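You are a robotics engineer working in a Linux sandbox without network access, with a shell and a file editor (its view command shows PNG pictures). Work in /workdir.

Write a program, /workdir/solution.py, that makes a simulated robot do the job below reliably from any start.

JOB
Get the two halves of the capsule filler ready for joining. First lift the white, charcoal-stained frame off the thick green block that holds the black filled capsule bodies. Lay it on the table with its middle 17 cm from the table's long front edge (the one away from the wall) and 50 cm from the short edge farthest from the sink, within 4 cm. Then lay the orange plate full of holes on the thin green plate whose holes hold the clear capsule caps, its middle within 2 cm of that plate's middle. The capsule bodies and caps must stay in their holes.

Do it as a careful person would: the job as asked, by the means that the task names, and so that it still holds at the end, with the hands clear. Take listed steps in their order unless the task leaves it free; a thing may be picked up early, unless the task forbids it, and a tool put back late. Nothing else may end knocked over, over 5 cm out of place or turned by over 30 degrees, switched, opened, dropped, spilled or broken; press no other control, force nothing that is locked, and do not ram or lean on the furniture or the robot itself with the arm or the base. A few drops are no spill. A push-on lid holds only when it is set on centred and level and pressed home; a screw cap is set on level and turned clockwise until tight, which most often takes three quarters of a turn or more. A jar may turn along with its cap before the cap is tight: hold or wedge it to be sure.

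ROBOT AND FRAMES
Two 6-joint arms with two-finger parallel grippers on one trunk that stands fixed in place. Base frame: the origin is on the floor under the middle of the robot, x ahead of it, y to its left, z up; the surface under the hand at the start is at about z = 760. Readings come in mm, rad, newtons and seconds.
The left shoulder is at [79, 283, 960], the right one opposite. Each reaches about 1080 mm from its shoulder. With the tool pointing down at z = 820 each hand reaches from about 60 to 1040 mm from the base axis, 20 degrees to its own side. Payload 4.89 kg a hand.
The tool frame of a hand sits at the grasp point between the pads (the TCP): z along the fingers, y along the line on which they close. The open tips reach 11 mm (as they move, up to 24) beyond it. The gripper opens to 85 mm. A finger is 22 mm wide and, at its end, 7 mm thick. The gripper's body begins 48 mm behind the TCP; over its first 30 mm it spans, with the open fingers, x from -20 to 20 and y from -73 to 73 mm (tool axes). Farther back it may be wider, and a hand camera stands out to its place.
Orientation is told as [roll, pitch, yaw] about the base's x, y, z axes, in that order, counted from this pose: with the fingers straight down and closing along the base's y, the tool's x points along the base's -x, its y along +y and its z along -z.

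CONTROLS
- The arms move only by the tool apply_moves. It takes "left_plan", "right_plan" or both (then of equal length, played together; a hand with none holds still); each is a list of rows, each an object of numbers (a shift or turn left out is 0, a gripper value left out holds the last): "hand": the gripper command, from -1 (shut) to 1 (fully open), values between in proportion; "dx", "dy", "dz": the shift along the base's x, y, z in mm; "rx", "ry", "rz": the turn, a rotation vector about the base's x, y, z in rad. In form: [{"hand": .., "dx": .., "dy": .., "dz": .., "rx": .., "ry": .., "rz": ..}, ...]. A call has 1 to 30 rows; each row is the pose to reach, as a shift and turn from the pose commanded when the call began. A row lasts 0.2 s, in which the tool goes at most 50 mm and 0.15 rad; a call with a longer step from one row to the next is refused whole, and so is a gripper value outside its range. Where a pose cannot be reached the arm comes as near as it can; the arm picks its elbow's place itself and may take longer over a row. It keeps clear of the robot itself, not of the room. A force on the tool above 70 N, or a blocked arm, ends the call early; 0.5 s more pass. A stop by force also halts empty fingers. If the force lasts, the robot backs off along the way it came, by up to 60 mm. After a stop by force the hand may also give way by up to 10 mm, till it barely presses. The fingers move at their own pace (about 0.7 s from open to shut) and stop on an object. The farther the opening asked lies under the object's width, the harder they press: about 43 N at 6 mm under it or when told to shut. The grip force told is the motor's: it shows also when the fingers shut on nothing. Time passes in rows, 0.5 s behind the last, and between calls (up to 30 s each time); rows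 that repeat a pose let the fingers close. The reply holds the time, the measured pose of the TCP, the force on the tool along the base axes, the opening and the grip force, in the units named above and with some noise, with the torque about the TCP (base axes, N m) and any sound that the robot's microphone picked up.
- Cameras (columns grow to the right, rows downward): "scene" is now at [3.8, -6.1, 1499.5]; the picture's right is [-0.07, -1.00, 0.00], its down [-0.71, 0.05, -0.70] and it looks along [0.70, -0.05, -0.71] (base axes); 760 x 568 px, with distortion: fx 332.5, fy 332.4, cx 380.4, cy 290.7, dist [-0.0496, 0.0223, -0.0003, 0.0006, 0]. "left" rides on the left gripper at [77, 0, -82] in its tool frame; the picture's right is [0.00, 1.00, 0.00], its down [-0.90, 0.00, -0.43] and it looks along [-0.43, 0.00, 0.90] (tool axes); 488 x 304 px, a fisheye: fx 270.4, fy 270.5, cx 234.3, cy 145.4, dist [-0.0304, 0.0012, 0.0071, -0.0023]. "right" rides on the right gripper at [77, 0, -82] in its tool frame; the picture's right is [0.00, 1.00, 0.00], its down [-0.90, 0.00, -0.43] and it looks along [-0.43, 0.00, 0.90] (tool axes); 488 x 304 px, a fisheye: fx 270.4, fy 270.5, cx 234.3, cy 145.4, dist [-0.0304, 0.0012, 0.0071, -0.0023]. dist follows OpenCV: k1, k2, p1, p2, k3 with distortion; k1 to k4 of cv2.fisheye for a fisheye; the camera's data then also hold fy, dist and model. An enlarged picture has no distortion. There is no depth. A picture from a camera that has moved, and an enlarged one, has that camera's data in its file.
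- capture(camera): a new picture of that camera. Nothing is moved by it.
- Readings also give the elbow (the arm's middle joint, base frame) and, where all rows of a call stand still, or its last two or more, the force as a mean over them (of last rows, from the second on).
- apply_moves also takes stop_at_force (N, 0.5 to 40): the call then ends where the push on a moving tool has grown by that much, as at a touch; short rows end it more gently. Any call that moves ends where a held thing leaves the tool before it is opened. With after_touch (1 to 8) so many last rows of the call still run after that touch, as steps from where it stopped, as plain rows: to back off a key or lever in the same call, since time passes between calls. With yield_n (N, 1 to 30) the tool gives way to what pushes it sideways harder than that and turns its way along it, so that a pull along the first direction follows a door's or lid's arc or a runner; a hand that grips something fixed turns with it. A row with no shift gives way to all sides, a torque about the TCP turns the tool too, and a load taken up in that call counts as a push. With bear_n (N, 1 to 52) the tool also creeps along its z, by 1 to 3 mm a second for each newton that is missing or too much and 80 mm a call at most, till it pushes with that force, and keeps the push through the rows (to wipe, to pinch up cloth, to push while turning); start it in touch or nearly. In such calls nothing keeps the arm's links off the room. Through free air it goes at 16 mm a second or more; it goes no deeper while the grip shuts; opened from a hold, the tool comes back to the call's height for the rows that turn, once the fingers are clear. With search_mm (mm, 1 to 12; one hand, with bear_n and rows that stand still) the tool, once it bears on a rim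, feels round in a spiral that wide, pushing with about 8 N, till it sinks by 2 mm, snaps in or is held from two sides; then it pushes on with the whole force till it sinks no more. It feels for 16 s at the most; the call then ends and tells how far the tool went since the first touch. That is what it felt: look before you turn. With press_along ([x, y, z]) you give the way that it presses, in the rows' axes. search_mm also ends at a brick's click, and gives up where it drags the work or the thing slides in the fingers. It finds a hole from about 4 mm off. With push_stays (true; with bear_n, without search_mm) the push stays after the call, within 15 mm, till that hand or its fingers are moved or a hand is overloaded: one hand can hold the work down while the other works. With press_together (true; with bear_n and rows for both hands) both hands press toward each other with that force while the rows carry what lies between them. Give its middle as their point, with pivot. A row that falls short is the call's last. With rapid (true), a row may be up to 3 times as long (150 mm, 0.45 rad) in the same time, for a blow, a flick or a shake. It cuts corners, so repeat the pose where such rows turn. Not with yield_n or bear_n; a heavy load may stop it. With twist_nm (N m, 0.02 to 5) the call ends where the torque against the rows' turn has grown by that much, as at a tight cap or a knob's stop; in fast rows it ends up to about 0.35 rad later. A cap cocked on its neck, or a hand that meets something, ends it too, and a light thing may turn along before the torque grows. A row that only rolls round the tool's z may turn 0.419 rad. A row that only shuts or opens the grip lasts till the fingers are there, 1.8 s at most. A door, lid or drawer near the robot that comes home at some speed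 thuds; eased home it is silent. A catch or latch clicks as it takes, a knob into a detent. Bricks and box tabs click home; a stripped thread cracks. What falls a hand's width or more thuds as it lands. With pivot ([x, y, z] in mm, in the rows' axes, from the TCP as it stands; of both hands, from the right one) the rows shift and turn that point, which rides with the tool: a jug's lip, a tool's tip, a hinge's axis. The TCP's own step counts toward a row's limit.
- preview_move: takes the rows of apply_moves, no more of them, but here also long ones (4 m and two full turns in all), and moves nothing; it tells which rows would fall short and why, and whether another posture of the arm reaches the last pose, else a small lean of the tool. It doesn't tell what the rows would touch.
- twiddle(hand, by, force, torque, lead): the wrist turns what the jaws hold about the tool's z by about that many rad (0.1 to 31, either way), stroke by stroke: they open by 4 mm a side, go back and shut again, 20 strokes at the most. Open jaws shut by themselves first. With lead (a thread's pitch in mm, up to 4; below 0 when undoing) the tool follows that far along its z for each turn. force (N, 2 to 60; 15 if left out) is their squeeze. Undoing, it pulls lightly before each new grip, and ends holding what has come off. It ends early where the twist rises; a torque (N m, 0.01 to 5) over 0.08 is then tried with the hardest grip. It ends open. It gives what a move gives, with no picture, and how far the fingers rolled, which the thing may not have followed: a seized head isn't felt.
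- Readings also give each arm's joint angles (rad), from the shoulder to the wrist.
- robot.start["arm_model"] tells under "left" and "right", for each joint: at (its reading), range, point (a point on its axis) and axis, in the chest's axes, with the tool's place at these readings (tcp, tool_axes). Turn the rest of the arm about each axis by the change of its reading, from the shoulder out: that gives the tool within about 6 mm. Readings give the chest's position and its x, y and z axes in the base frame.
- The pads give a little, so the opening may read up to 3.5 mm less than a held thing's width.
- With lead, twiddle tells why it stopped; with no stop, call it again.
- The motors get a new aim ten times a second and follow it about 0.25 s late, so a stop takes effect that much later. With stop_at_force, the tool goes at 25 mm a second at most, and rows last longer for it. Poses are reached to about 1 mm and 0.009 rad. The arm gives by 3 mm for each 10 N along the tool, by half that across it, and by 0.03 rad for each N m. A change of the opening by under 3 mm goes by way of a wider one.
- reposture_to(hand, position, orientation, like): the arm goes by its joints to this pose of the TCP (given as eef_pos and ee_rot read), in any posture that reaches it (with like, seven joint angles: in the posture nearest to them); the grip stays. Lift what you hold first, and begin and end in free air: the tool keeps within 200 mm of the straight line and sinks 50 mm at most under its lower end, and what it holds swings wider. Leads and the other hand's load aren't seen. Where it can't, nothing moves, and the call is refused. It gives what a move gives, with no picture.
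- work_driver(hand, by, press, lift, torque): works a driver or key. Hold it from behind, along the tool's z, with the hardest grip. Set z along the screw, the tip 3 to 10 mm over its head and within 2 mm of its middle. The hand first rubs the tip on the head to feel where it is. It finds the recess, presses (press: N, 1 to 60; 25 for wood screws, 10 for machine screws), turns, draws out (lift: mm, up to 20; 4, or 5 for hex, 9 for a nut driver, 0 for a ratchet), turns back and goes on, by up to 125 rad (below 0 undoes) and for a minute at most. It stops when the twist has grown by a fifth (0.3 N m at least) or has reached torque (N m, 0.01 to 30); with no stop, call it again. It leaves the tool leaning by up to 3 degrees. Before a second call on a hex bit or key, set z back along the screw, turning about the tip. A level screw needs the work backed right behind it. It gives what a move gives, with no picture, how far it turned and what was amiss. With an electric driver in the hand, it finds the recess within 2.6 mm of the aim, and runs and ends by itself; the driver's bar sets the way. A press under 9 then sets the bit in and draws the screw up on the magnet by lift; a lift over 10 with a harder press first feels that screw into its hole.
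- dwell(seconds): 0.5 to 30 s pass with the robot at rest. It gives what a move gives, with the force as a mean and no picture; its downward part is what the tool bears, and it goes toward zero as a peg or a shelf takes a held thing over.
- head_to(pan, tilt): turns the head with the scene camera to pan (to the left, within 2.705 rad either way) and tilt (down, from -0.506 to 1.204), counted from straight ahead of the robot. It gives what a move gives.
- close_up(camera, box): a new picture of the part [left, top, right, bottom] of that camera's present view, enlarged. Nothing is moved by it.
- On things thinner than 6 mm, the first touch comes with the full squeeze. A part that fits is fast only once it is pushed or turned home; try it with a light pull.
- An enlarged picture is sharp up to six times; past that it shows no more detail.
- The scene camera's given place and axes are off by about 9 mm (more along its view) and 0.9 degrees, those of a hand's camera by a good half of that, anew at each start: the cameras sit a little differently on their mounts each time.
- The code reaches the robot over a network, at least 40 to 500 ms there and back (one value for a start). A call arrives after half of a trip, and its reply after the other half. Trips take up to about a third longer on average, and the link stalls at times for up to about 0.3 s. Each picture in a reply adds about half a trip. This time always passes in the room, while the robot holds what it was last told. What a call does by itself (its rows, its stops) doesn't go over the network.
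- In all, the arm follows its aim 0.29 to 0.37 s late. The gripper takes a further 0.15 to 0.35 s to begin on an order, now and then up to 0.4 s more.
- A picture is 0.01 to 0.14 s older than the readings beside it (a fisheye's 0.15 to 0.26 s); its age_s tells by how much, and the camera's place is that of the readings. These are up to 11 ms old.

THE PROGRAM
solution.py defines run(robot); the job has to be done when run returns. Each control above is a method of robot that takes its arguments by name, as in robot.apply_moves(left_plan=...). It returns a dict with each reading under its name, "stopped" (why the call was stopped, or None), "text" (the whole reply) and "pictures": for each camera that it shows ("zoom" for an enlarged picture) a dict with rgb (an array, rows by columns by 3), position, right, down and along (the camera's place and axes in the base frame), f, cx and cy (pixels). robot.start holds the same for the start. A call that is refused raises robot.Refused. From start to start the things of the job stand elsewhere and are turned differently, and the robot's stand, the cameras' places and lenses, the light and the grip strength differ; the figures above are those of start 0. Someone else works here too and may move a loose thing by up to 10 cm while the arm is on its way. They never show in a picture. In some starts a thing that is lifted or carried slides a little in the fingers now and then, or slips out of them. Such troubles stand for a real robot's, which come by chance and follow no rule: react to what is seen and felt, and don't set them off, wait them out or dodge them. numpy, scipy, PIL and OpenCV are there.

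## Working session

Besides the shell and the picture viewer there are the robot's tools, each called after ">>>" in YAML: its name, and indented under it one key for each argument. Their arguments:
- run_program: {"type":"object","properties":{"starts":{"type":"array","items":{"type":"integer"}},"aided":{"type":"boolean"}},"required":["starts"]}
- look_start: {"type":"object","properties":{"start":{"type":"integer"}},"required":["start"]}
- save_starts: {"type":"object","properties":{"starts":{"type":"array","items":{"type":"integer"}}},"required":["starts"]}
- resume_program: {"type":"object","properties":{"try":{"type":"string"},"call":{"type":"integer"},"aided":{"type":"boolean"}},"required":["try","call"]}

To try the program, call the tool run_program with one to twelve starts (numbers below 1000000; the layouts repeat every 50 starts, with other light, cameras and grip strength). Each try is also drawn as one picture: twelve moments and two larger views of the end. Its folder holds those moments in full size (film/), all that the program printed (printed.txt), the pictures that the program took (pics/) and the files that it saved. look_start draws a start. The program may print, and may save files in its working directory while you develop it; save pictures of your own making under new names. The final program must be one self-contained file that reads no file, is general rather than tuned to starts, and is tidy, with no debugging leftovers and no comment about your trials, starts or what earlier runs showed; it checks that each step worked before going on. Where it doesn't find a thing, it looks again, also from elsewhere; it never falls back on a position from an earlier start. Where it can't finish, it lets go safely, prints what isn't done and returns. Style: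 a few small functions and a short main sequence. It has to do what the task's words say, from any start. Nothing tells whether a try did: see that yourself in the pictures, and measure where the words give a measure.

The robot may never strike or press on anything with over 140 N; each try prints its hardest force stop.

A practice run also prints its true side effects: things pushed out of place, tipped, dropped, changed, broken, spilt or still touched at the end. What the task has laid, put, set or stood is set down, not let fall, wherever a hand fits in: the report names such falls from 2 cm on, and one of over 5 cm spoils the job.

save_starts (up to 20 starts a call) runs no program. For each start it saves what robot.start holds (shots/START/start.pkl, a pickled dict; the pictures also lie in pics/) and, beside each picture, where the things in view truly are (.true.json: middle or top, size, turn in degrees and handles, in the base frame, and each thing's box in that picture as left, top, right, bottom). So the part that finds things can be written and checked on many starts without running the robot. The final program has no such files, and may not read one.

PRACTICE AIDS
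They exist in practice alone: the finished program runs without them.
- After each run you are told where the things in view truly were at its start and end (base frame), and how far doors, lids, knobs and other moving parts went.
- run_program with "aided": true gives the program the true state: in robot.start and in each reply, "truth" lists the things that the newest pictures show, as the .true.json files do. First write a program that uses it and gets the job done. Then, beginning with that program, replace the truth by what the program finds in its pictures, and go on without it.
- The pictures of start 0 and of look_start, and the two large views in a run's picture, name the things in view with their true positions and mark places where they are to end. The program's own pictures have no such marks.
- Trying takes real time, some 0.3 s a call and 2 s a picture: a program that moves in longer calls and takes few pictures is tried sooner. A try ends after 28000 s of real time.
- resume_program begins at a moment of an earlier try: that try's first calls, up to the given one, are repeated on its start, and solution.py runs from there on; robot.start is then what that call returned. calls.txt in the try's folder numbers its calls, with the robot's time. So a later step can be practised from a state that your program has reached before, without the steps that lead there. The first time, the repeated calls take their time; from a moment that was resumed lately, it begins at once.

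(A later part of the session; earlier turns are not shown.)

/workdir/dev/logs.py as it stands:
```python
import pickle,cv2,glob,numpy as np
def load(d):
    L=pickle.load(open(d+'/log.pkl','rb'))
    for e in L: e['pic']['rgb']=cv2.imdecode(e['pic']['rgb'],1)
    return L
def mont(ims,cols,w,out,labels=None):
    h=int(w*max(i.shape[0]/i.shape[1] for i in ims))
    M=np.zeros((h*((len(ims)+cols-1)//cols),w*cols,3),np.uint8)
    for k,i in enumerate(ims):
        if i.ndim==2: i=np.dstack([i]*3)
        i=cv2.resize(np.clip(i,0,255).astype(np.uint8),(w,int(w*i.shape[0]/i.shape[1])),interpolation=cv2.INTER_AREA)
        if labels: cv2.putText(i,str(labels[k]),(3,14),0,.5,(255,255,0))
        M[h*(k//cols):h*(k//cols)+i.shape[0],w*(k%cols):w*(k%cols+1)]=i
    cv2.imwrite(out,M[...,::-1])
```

>>> run_program:
  starts: [40,41,42,43,44,45,46,47,48,49]

```text
start 40: the program ran to its end; ended at 175 s after 122 calls; force stops 0; side effects: none; picture: runs/025_start40/film.png
truly, at the start (base frame, mm): powder guard frame middle [860.0, 250.0, 802.0], turned -90.0 degrees; work table top [880.0, -50.0, 760.0], turned -90.0 degrees; middle plate middle [710.0, -8.0, 764.0], turned -74.0 degrees; capping plate face top [777.0, -259.0, 772.0], turned -55.0 degrees; capping plate middle [777.0, -259.0, 766.0], turned -55.0 degrees; sprung hole plate middle [860.0, 250.0, 793.0], slid to -0.0 (shut 0.0, open 14.0); body plate middle [860.0, 250.0, 784.0], turned -90.0 degrees
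truly, at the end (base frame, mm): powder guard frame middle [601.0, 250.0, 770.0], turned -91.0 degrees; work table top [880.0, -50.0, 760.0], turned -90.0 degrees; middle plate middle [776.0, -260.0, 776.0], turned -55.0 degrees; capping plate face top [777.0, -259.0, 772.0], turned -55.0 degrees
truly, parts that move: sprung hole plate slides from 0 (shut) to 14 (open) mm: -0 at the start, -0 to -0 on the way, -0 at the end
stack_plates: the orange plate is not where it was
Done: the frame lies in its place and the orange plate on the cap plate.

start 41: the program ran to its end; ended at 186 s after 110 calls; force stops 0; side effects: none; picture: runs/025_start41/film.png
truly, at the start (base frame, mm): powder guard frame middle [910.0, 250.0, 802.0], turned -90.0 degrees; work table top [930.0, -50.0, 760.0], turned -90.0 degrees; middle plate middle [891.0, 0.0, 764.0], turned -163.0 degrees; capping plate face top [808.0, -247.0, 772.0], turned 150.0 degrees; capping plate middle [808.0, -247.0, 766.0], turned 150.0 degrees
truly, at the end (base frame, mm): powder guard frame middle [650.0, 251.0, 770.0], turned -90.0 degrees; work table top [930.0, -50.0, 760.0], turned -90.0 degrees; middle plate middle [807.0, -246.0, 776.0], turned -119.0 degrees; capping plate face top [807.0, -247.0, 772.0], turned 151.0 degrees
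truly, parts that move: sprung hole plate slides from 0 (shut) to 14 (open) mm: -0 at the start, -0 to -0 on the way, -0 at the end
Done: the frame lies in its place and the orange plate on the cap plate.

start 42: the program ran to its end; ended at 351 s after 202 calls; force stops 0; side effects: none; picture: runs/025_start42/film.png
truly, at the start (base frame, mm): powder guard frame middle [860.0, 200.0, 802.0], turned -90.0 degrees; work table top [880.0, -100.0, 760.0], turned -90.0 degrees; middle plate middle [600.0, -6.0, 764.0], turned -39.0 degrees; capping plate face top [917.0, -359.0, 772.0], turned 16.0 degrees; sprung hole plate middle [860.0, 200.0, 793.0], slid to -0.0 (shut 0.0, open 14.0); body plate middle [860.0, 200.0, 784.0], turned -90.0 degrees; pin tamper middle [965.0, 445.0, 779.0], turned -114.0 degrees; dusting brush middle [850.0, 615.0, 765.0], turned -10.0 degrees; capping plate middle [917.0, -359.0, 766.0], turned 16.0 degrees
truly, at the end (base frame, mm): powder guard frame middle [599.0, 197.0, 770.0], turned -90.0 degrees; work table top [880.0, -100.0, 760.0], turned -90.0 degrees; middle plate middle [911.0, -346.0, 776.0], turned -74.0 degrees; capping plate face top [910.0, -346.0, 772.0], turned 16.0 degrees
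truly, parts that move: sprung hole plate slides from 0 (shut) to 14 (open) mm: -0 at the start, -0 to -0 on the way, -0 at the end; kitchen scale tare button slides from 0 (shut) to 2 (open) mm: -0 at the start, -0 to -0 on the way, -0 at the end; pill box's Saturday lid turns from 0 (shut) to 125 (open) degrees: -0 at the start, -0 to -0 on the way, -0 at the end
lay_frame: the frame slipped out
lay_frame: the frame slipped out
stack_plates: the orange plate is not where it was
Done: the frame lies in its place and the orange plate on the cap plate.

start 43: the program ran to its end; ended at 153 s after 112 calls; force stops 0; side effects: none; picture: runs/025_start43/film.png
truly, at the start (base frame, mm): powder guard frame middle [810.0, 250.0, 802.0], turned -90.0 degrees; work table top [830.0, -50.0, 760.0], turned -90.0 degrees; middle plate middle [714.0, 54.0, 764.0], turned -81.0 degrees; capping plate face top [844.0, -291.0, 772.0], turned -83.0 degrees; sprung hole plate middle [810.0, 250.0, 793.0], slid to -0.0 (shut 0.0, open 14.0); body plate middle [810.0, 250.0, 784.0], turned -90.0 degrees; capping plate middle [844.0, -291.0, 766.0], turned -83.0 degrees; pin tamper middle [915.0, 495.0, 779.0], turned -114.0 degrees; dusting brush middle [800.0, 665.0, 765.0], turned -10.0 degrees
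truly, at the end (base frame, mm): powder guard frame middle [552.0, 249.0, 770.0], turned -92.0 degrees; work table top [830.0, -50.0, 760.0], turned -90.0 degrees; middle plate middle [843.0, -291.0, 776.0], turned -82.0 degrees; capping plate face top [844.0, -291.0, 772.0], turned -83.0 degrees; kitchen scale tare button middle [750.0, -619.0, 779.0], slid to -0.0 (shut 0.0, open 2.0); pill box's Monday lid middle [722.0, -754.0, 784.0], turned to -0.0 degrees (shut 0.0, open 125.0); pill box's Tuesday lid middle [748.0, -755.0, 784.0], turned to -0.0 degrees (shut 0.0, open 125.0)
truly, parts that move: sprung hole plate slides from 0 (shut) to 14 (open) mm: -0 at the start, -0 to -0 on the way, -0 at the end; kitchen scale tare button slides from 0 (shut) to 2 (open) mm: -0 at the start, -0 to -0 on the way, -0 at the end; pill box's Monday lid turns from 0 (shut) to 125 (open) degrees: -0 at the start, -0 to -0 on the way, -0 at the end; pill box's Tuesday lid turns from 0 (shut) to 125 (open) degrees: -0 at the start, -0 to -0 on the way, -0 at the end
Done: the frame lies in its place and the orange plate on the cap plate.

start 44: the program ran to its end; ended at 160 s after 107 calls; force stops 0; side effects: none; picture: runs/025_start44/film.png
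truly, at the start (base frame, mm): powder guard frame middle [860.0, 200.0, 802.0], turned -90.0 degrees; work table top [880.0, -100.0, 760.0], turned -90.0 degrees; middle plate middle [645.0, -207.0, 764.0], turned -93.0 degrees; capping plate face top [776.0, -403.0, 772.0], turned -104.0 degrees; sprung hole plate middle [860.0, 200.0, 793.0], slid to -0.0 (shut 0.0, open 14.0); capping plate middle [776.0, -403.0, 766.0], turned -104.0 degrees; body plate middle [860.0, 200.0, 784.0], turned -90.0 degrees; pin tamper middle [965.0, 445.0, 779.0], turned -114.0 degrees
truly, at the end (base frame, mm): powder guard frame middle [601.0, 199.0, 770.0], turned -91.0 degrees; work table top [880.0, -100.0, 760.0], turned -90.0 degrees; middle plate middle [775.0, -404.0, 776.0], turned -103.0 degrees; capping plate face top [776.0, -403.0, 772.0], turned -103.0 degrees
truly, parts that move: sprung hole plate slides from 0 (shut) to 14 (open) mm: -0 at the start, -0 to -0 on the way, -0 at the end; kitchen scale tare button slides from 0 (shut) to 2 (open) mm: -0 at the start, -0 to -0 on the way, -0 at the end
Done: the frame lies in its place and the orange plate on the cap plate.

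start 45: the program ran to its end; ended at 236 s after 158 calls; force stops 0; side effects: none; picture: runs/025_start45/film.png
truly, at the start (base frame, mm): powder guard frame middle [860.0, 300.0, 802.0], turned -90.0 degrees; work table top [880.0, 0.0, 760.0], turned -90.0 degrees; middle plate middle [717.0, -1.0, 764.0], turned 72.0 degrees; capping plate face top [923.0, -301.0, 772.0], turned 171.0 degrees; sprung hole plate middle [860.0, 300.0, 793.0], slid to -0.0 (shut 0.0, open 14.0); body plate middle [860.0, 300.0, 784.0], turned -90.0 degrees
truly, at the end (base frame, mm): powder guard frame middle [600.0, 298.0, 770.0], turned -91.0 degrees; work table top [880.0, 0.0, 760.0], turned -90.0 degrees; middle plate middle [922.0, -301.0, 776.0], turned 84.0 degrees; capping plate face top [921.0, -301.0, 772.0], turned 174.0 degrees; pill box's Monday lid middle [772.0, -704.0, 784.0], turned to -0.0 degrees (shut 0.0, open 125.0)
truly, parts that move: sprung hole plate slides from 0 (shut) to 14 (open) mm: -0 at the start, -0 to -0 on the way, -0 at the end; pill box's Monday lid turns from 0 (shut) to 125 (open) degrees: -0 at the start, -0 to -0 on the way, -0 at the end; kitchen scale tare button slides from 0 (shut) to 2 (open) mm: -0 at the start, -0 to -0 on the way, -0 at the end; pill box's Sunday lid turns from 0 (shut) to 125 (open) degrees: -0 at the start, -0 to -0 on the way, -0 at the end; pill box's Saturday lid turns from 0 (shut) to 125 (open) degrees: -0 at the start, -0 to -0 on the way, -0 at the end; pill box's Friday lid turns from 0 (shut) to 125 (open) degrees: -0 at the start, -0 to -0 on the way, -0 at the end
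stack_plates: the orange plate is not where it was
Done: the frame lies in its place and the orange plate on the cap plate.

start 46: the program ran to its end; ended at 174 s after 115 calls; force stops 0; side effects: none; picture: runs/025_start46/film.png
truly, at the start (base frame, mm): powder guard frame middle [860.0, 250.0, 802.0], turned -90.0 degrees; work table top [880.0, -50.0, 760.0], turned -90.0 degrees; middle plate middle [713.0, 32.0, 764.0], turned 138.0 degrees; capping plate face top [828.0, -327.0, 772.0], turned -156.0 degrees; sprung hole plate middle [860.0, 250.0, 793.0], slid to -0.0 (shut 0.0, open 14.0); body plate middle [860.0, 250.0, 784.0], turned -90.0 degrees; capping plate middle [828.0, -327.0, 766.0], turned -156.0 degrees; pin tamper middle [965.0, 495.0, 779.0], turned -114.0 degrees
truly, at the end (base frame, mm): powder guard frame middle [601.0, 249.0, 770.0], turned -91.0 degrees; work table top [880.0, -50.0, 760.0], turned -90.0 degrees; middle plate middle [827.0, -327.0, 776.0], turned 114.0 degrees; capping plate face top [828.0, -327.0, 772.0], turned -156.0 degrees
truly, parts that move: sprung hole plate slides from 0 (shut) to 14 (open) mm: -0 at the start, -0 to -0 on the way, -0 at the end
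Done: the frame lies in its place and the orange plate on the cap plate.

start 47: the program ran to its end; ended at 169 s after 123 calls; force stops 0; side effects: none; picture: runs/025_start47/film.png
truly, at the start (base frame, mm): powder guard frame middle [860.0, 250.0, 802.0], turned -90.0 degrees; work table top [880.0, -50.0, 760.0], turned -90.0 degrees; middle plate middle [843.0, 31.0, 764.0], turned -101.0 degrees; capping plate face top [886.0, -297.0, 772.0], turned -112.0 degrees; capping plate middle [886.0, -297.0, 766.0], turned -112.0 degrees; sprung hole plate middle [860.0, 250.0, 793.0], slid to -0.0 (shut 0.0, open 14.0); body plate middle [860.0, 250.0, 784.0], turned -90.0 degrees
truly, at the end (base frame, mm): powder guard frame middle [601.0, 247.0, 770.0], turned -90.0 degrees; work table top [880.0, -50.0, 760.0], turned -90.0 degrees; middle plate middle [886.0, -297.0, 776.0], turned -112.0 degrees; capping plate face top [886.0, -297.0, 772.0], turned -112.0 degrees
truly, parts that move: sprung hole plate slides from 0 (shut) to 14 (open) mm: -0 at the start, -0 to -0 on the way, -0 at the end
stack_plates: the orange plate is not where it was
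Done: the frame lies in its place and the orange plate on the cap plate.

start 48: the program ran to its end; ended at 159 s after 118 calls; force stops 0; side effects: none; picture: runs/025_start48/film.png
truly, at the start (base frame, mm): powder guard frame middle [910.0, 200.0, 802.0], turned -90.0 degrees; work table top [930.0, -100.0, 760.0], turned -90.0 degrees; middle plate middle [823.0, 4.0, 764.0], turned -111.0 degrees; capping plate face top [647.0, -330.0, 772.0], turned -83.0 degrees; capping plate middle [647.0, -330.0, 766.0], turned -83.0 degrees
truly, at the end (base frame, mm): powder guard frame middle [650.0, 200.0, 770.0], turned -90.0 degrees; work table top [930.0, -100.0, 760.0], turned -90.0 degrees; middle plate middle [647.0, -329.0, 776.0], turned -173.0 degrees; capping plate face top [647.0, -330.0, 772.0], turned -83.0 degrees; capping plate middle [647.0, -330.0, 766.0], turned -83.0 degrees
truly, parts that move: sprung hole plate slides from 0 (shut) to 14 (open) mm: -0 at the start, -0 to -0 on the way, -0 at the end
Done: the frame lies in its place and the orange plate on the cap plate.

start 49: the program ran to its end; ended at 176 s after 109 calls; force stops 0; side effects: none; picture: runs/025_start49/film.png
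truly, at the start (base frame, mm): powder guard frame middle [810.0, 300.0, 802.0], turned -90.0 degrees; work table top [830.0, 0.0, 760.0], turned -90.0 degrees; middle plate middle [571.0, 115.0, 764.0], turned -171.0 degrees; capping plate face top [654.0, -147.0, 772.0], turned -1.0 degrees; capping plate middle [654.0, -147.0, 766.0], turned -1.0 degrees; sprung hole plate middle [810.0, 300.0, 793.0], slid to -0.0 (shut 0.0, open 14.0); body plate middle [810.0, 300.0, 784.0], turned -90.0 degrees
truly, at the end (base frame, mm): powder guard frame middle [550.0, 300.0, 770.0], turned -89.0 degrees; work table top [830.0, 0.0, 760.0], turned -90.0 degrees; middle plate middle [653.0, -148.0, 776.0], turned 179.0 degrees; capping plate face top [654.0, -147.0, 772.0], turned -1.0 degrees; pill box's Monday lid middle [722.0, -704.0, 784.0], turned to -0.0 degrees (shut 0.0, open 125.0); kitchen scale tare button middle [750.0, -569.0, 779.0], slid to -0.0 (shut 0.0, open 2.0); pill box's Tuesday lid middle [748.0, -705.0, 784.0], turned to -0.0 degrees (shut 0.0, open 125.0); pill box's Wednesday lid middle [774.0, -707.0, 784.0], turned to -0.0 degrees (shut 0.0, open 125.0)
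truly, parts that move: sprung hole plate slides from 0 (shut) to 14 (open) mm: -0 at the start, -0 to -0 on the way, -0 at the end; pill box's Monday lid turns from 0 (shut) to 125 (open) degrees: -0 at the start, -0 to -0 on the way, -0 at the end; kitchen scale tare button slides from 0 (shut) to 2 (open) mm: -0 at the start, -0 to -0 on the way, -0 at the end; pill box's Tuesday lid turns from 0 (shut) to 125 (open) degrees: -0 at the start, -0 to -0 on the way, -0 at the end; pill box's Wednesday lid turns from 0 (shut) to 125 (open) degrees: -0 at the start, -0 to -0 on the way, -0 at the end
Done: the frame lies in its place and the orange plate on the cap plate.
```

```bash
cd /workdir/dev; python - <<'E'
from logs import mont
import cv2,glob,json,numpy as np
ends={40:(777,-259,860,250),41:(807,-247,910,250),42:(910,-346,860,200),43:(844,-291,810,250),44:(776,-403,860,200),45:(921,-301,860,300),46:(828,-327,860,250),47:(886,-297,860,250),48:(647,-330,910,200),49:(654,-147,810,300)}
A=[];B=[]
for s,(gx,gy,bx,by) in ends.items():
    last={}
    for p in sorted(glob.glob(f'../runs/025_start{s}/pics/*_zoom.json')):
        d=json.load(open(p)); im=cv2.imread(p[:-4]+'png'); h,w=im.shape[:2]
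        R=np.array([d[k] for k in('right','down','along')])
        for n,P in(('g',(gx,gy,780)),('b',(bx,by,780))):
            r=R@(np.array(P)-d['position']); u=r[:2]/r[2]*d['f']+(d['cx'],d['cy'])
            if np.hypot(*(u-(w/2,h/2)))<0.12*w: last[n]=(im[int(h*.12):int(h*.88),int(w*.12):int(w*.88),::-1].copy(),f'{s} {p[-13:-10]}')
    A.append(last['g']);B.append(last['b'])
ims,lab=zip(*(A+B)); mont(list(ims),5,380,'a.png',list(lab))
E
cmp ../solution.py ../runs/025_start49/solution.py && echo unchanged
```

```text
unchanged
```

View /workdir/dev/a.png

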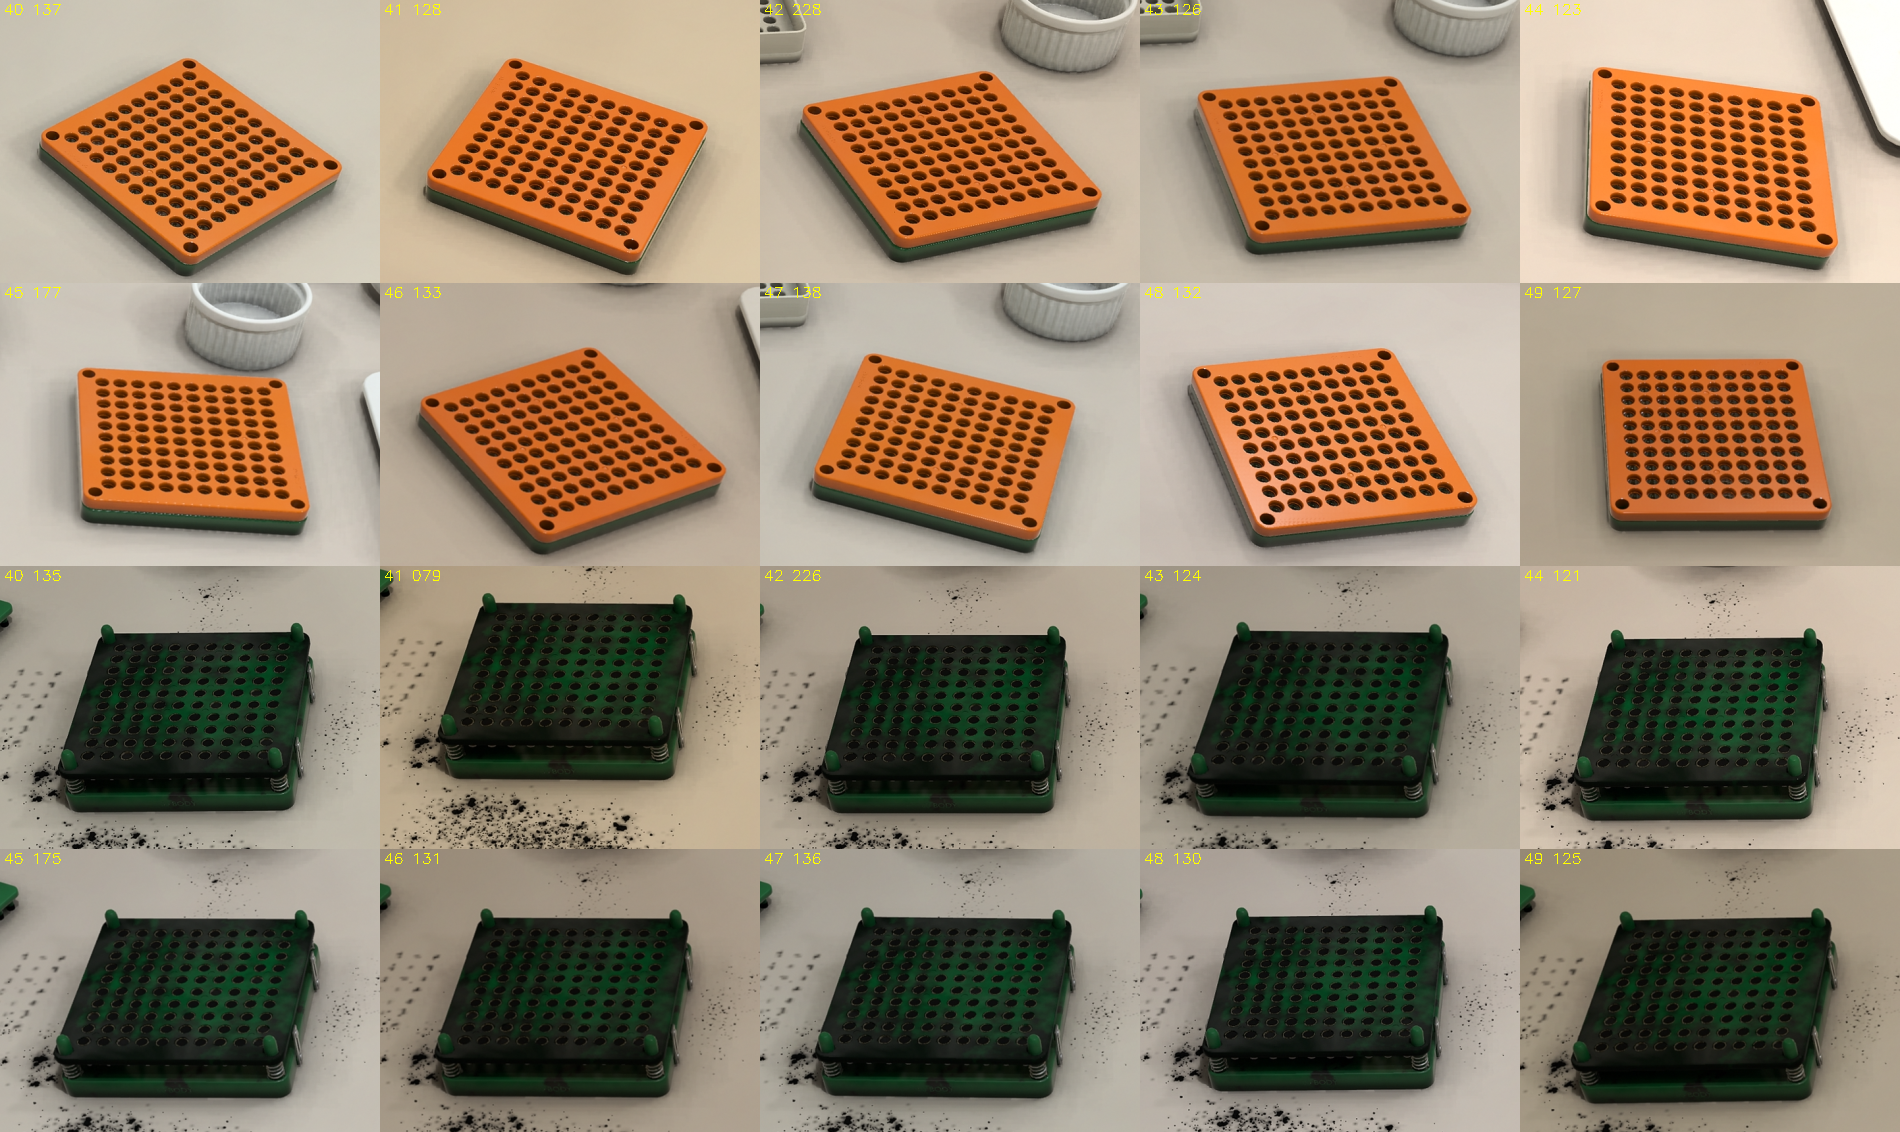

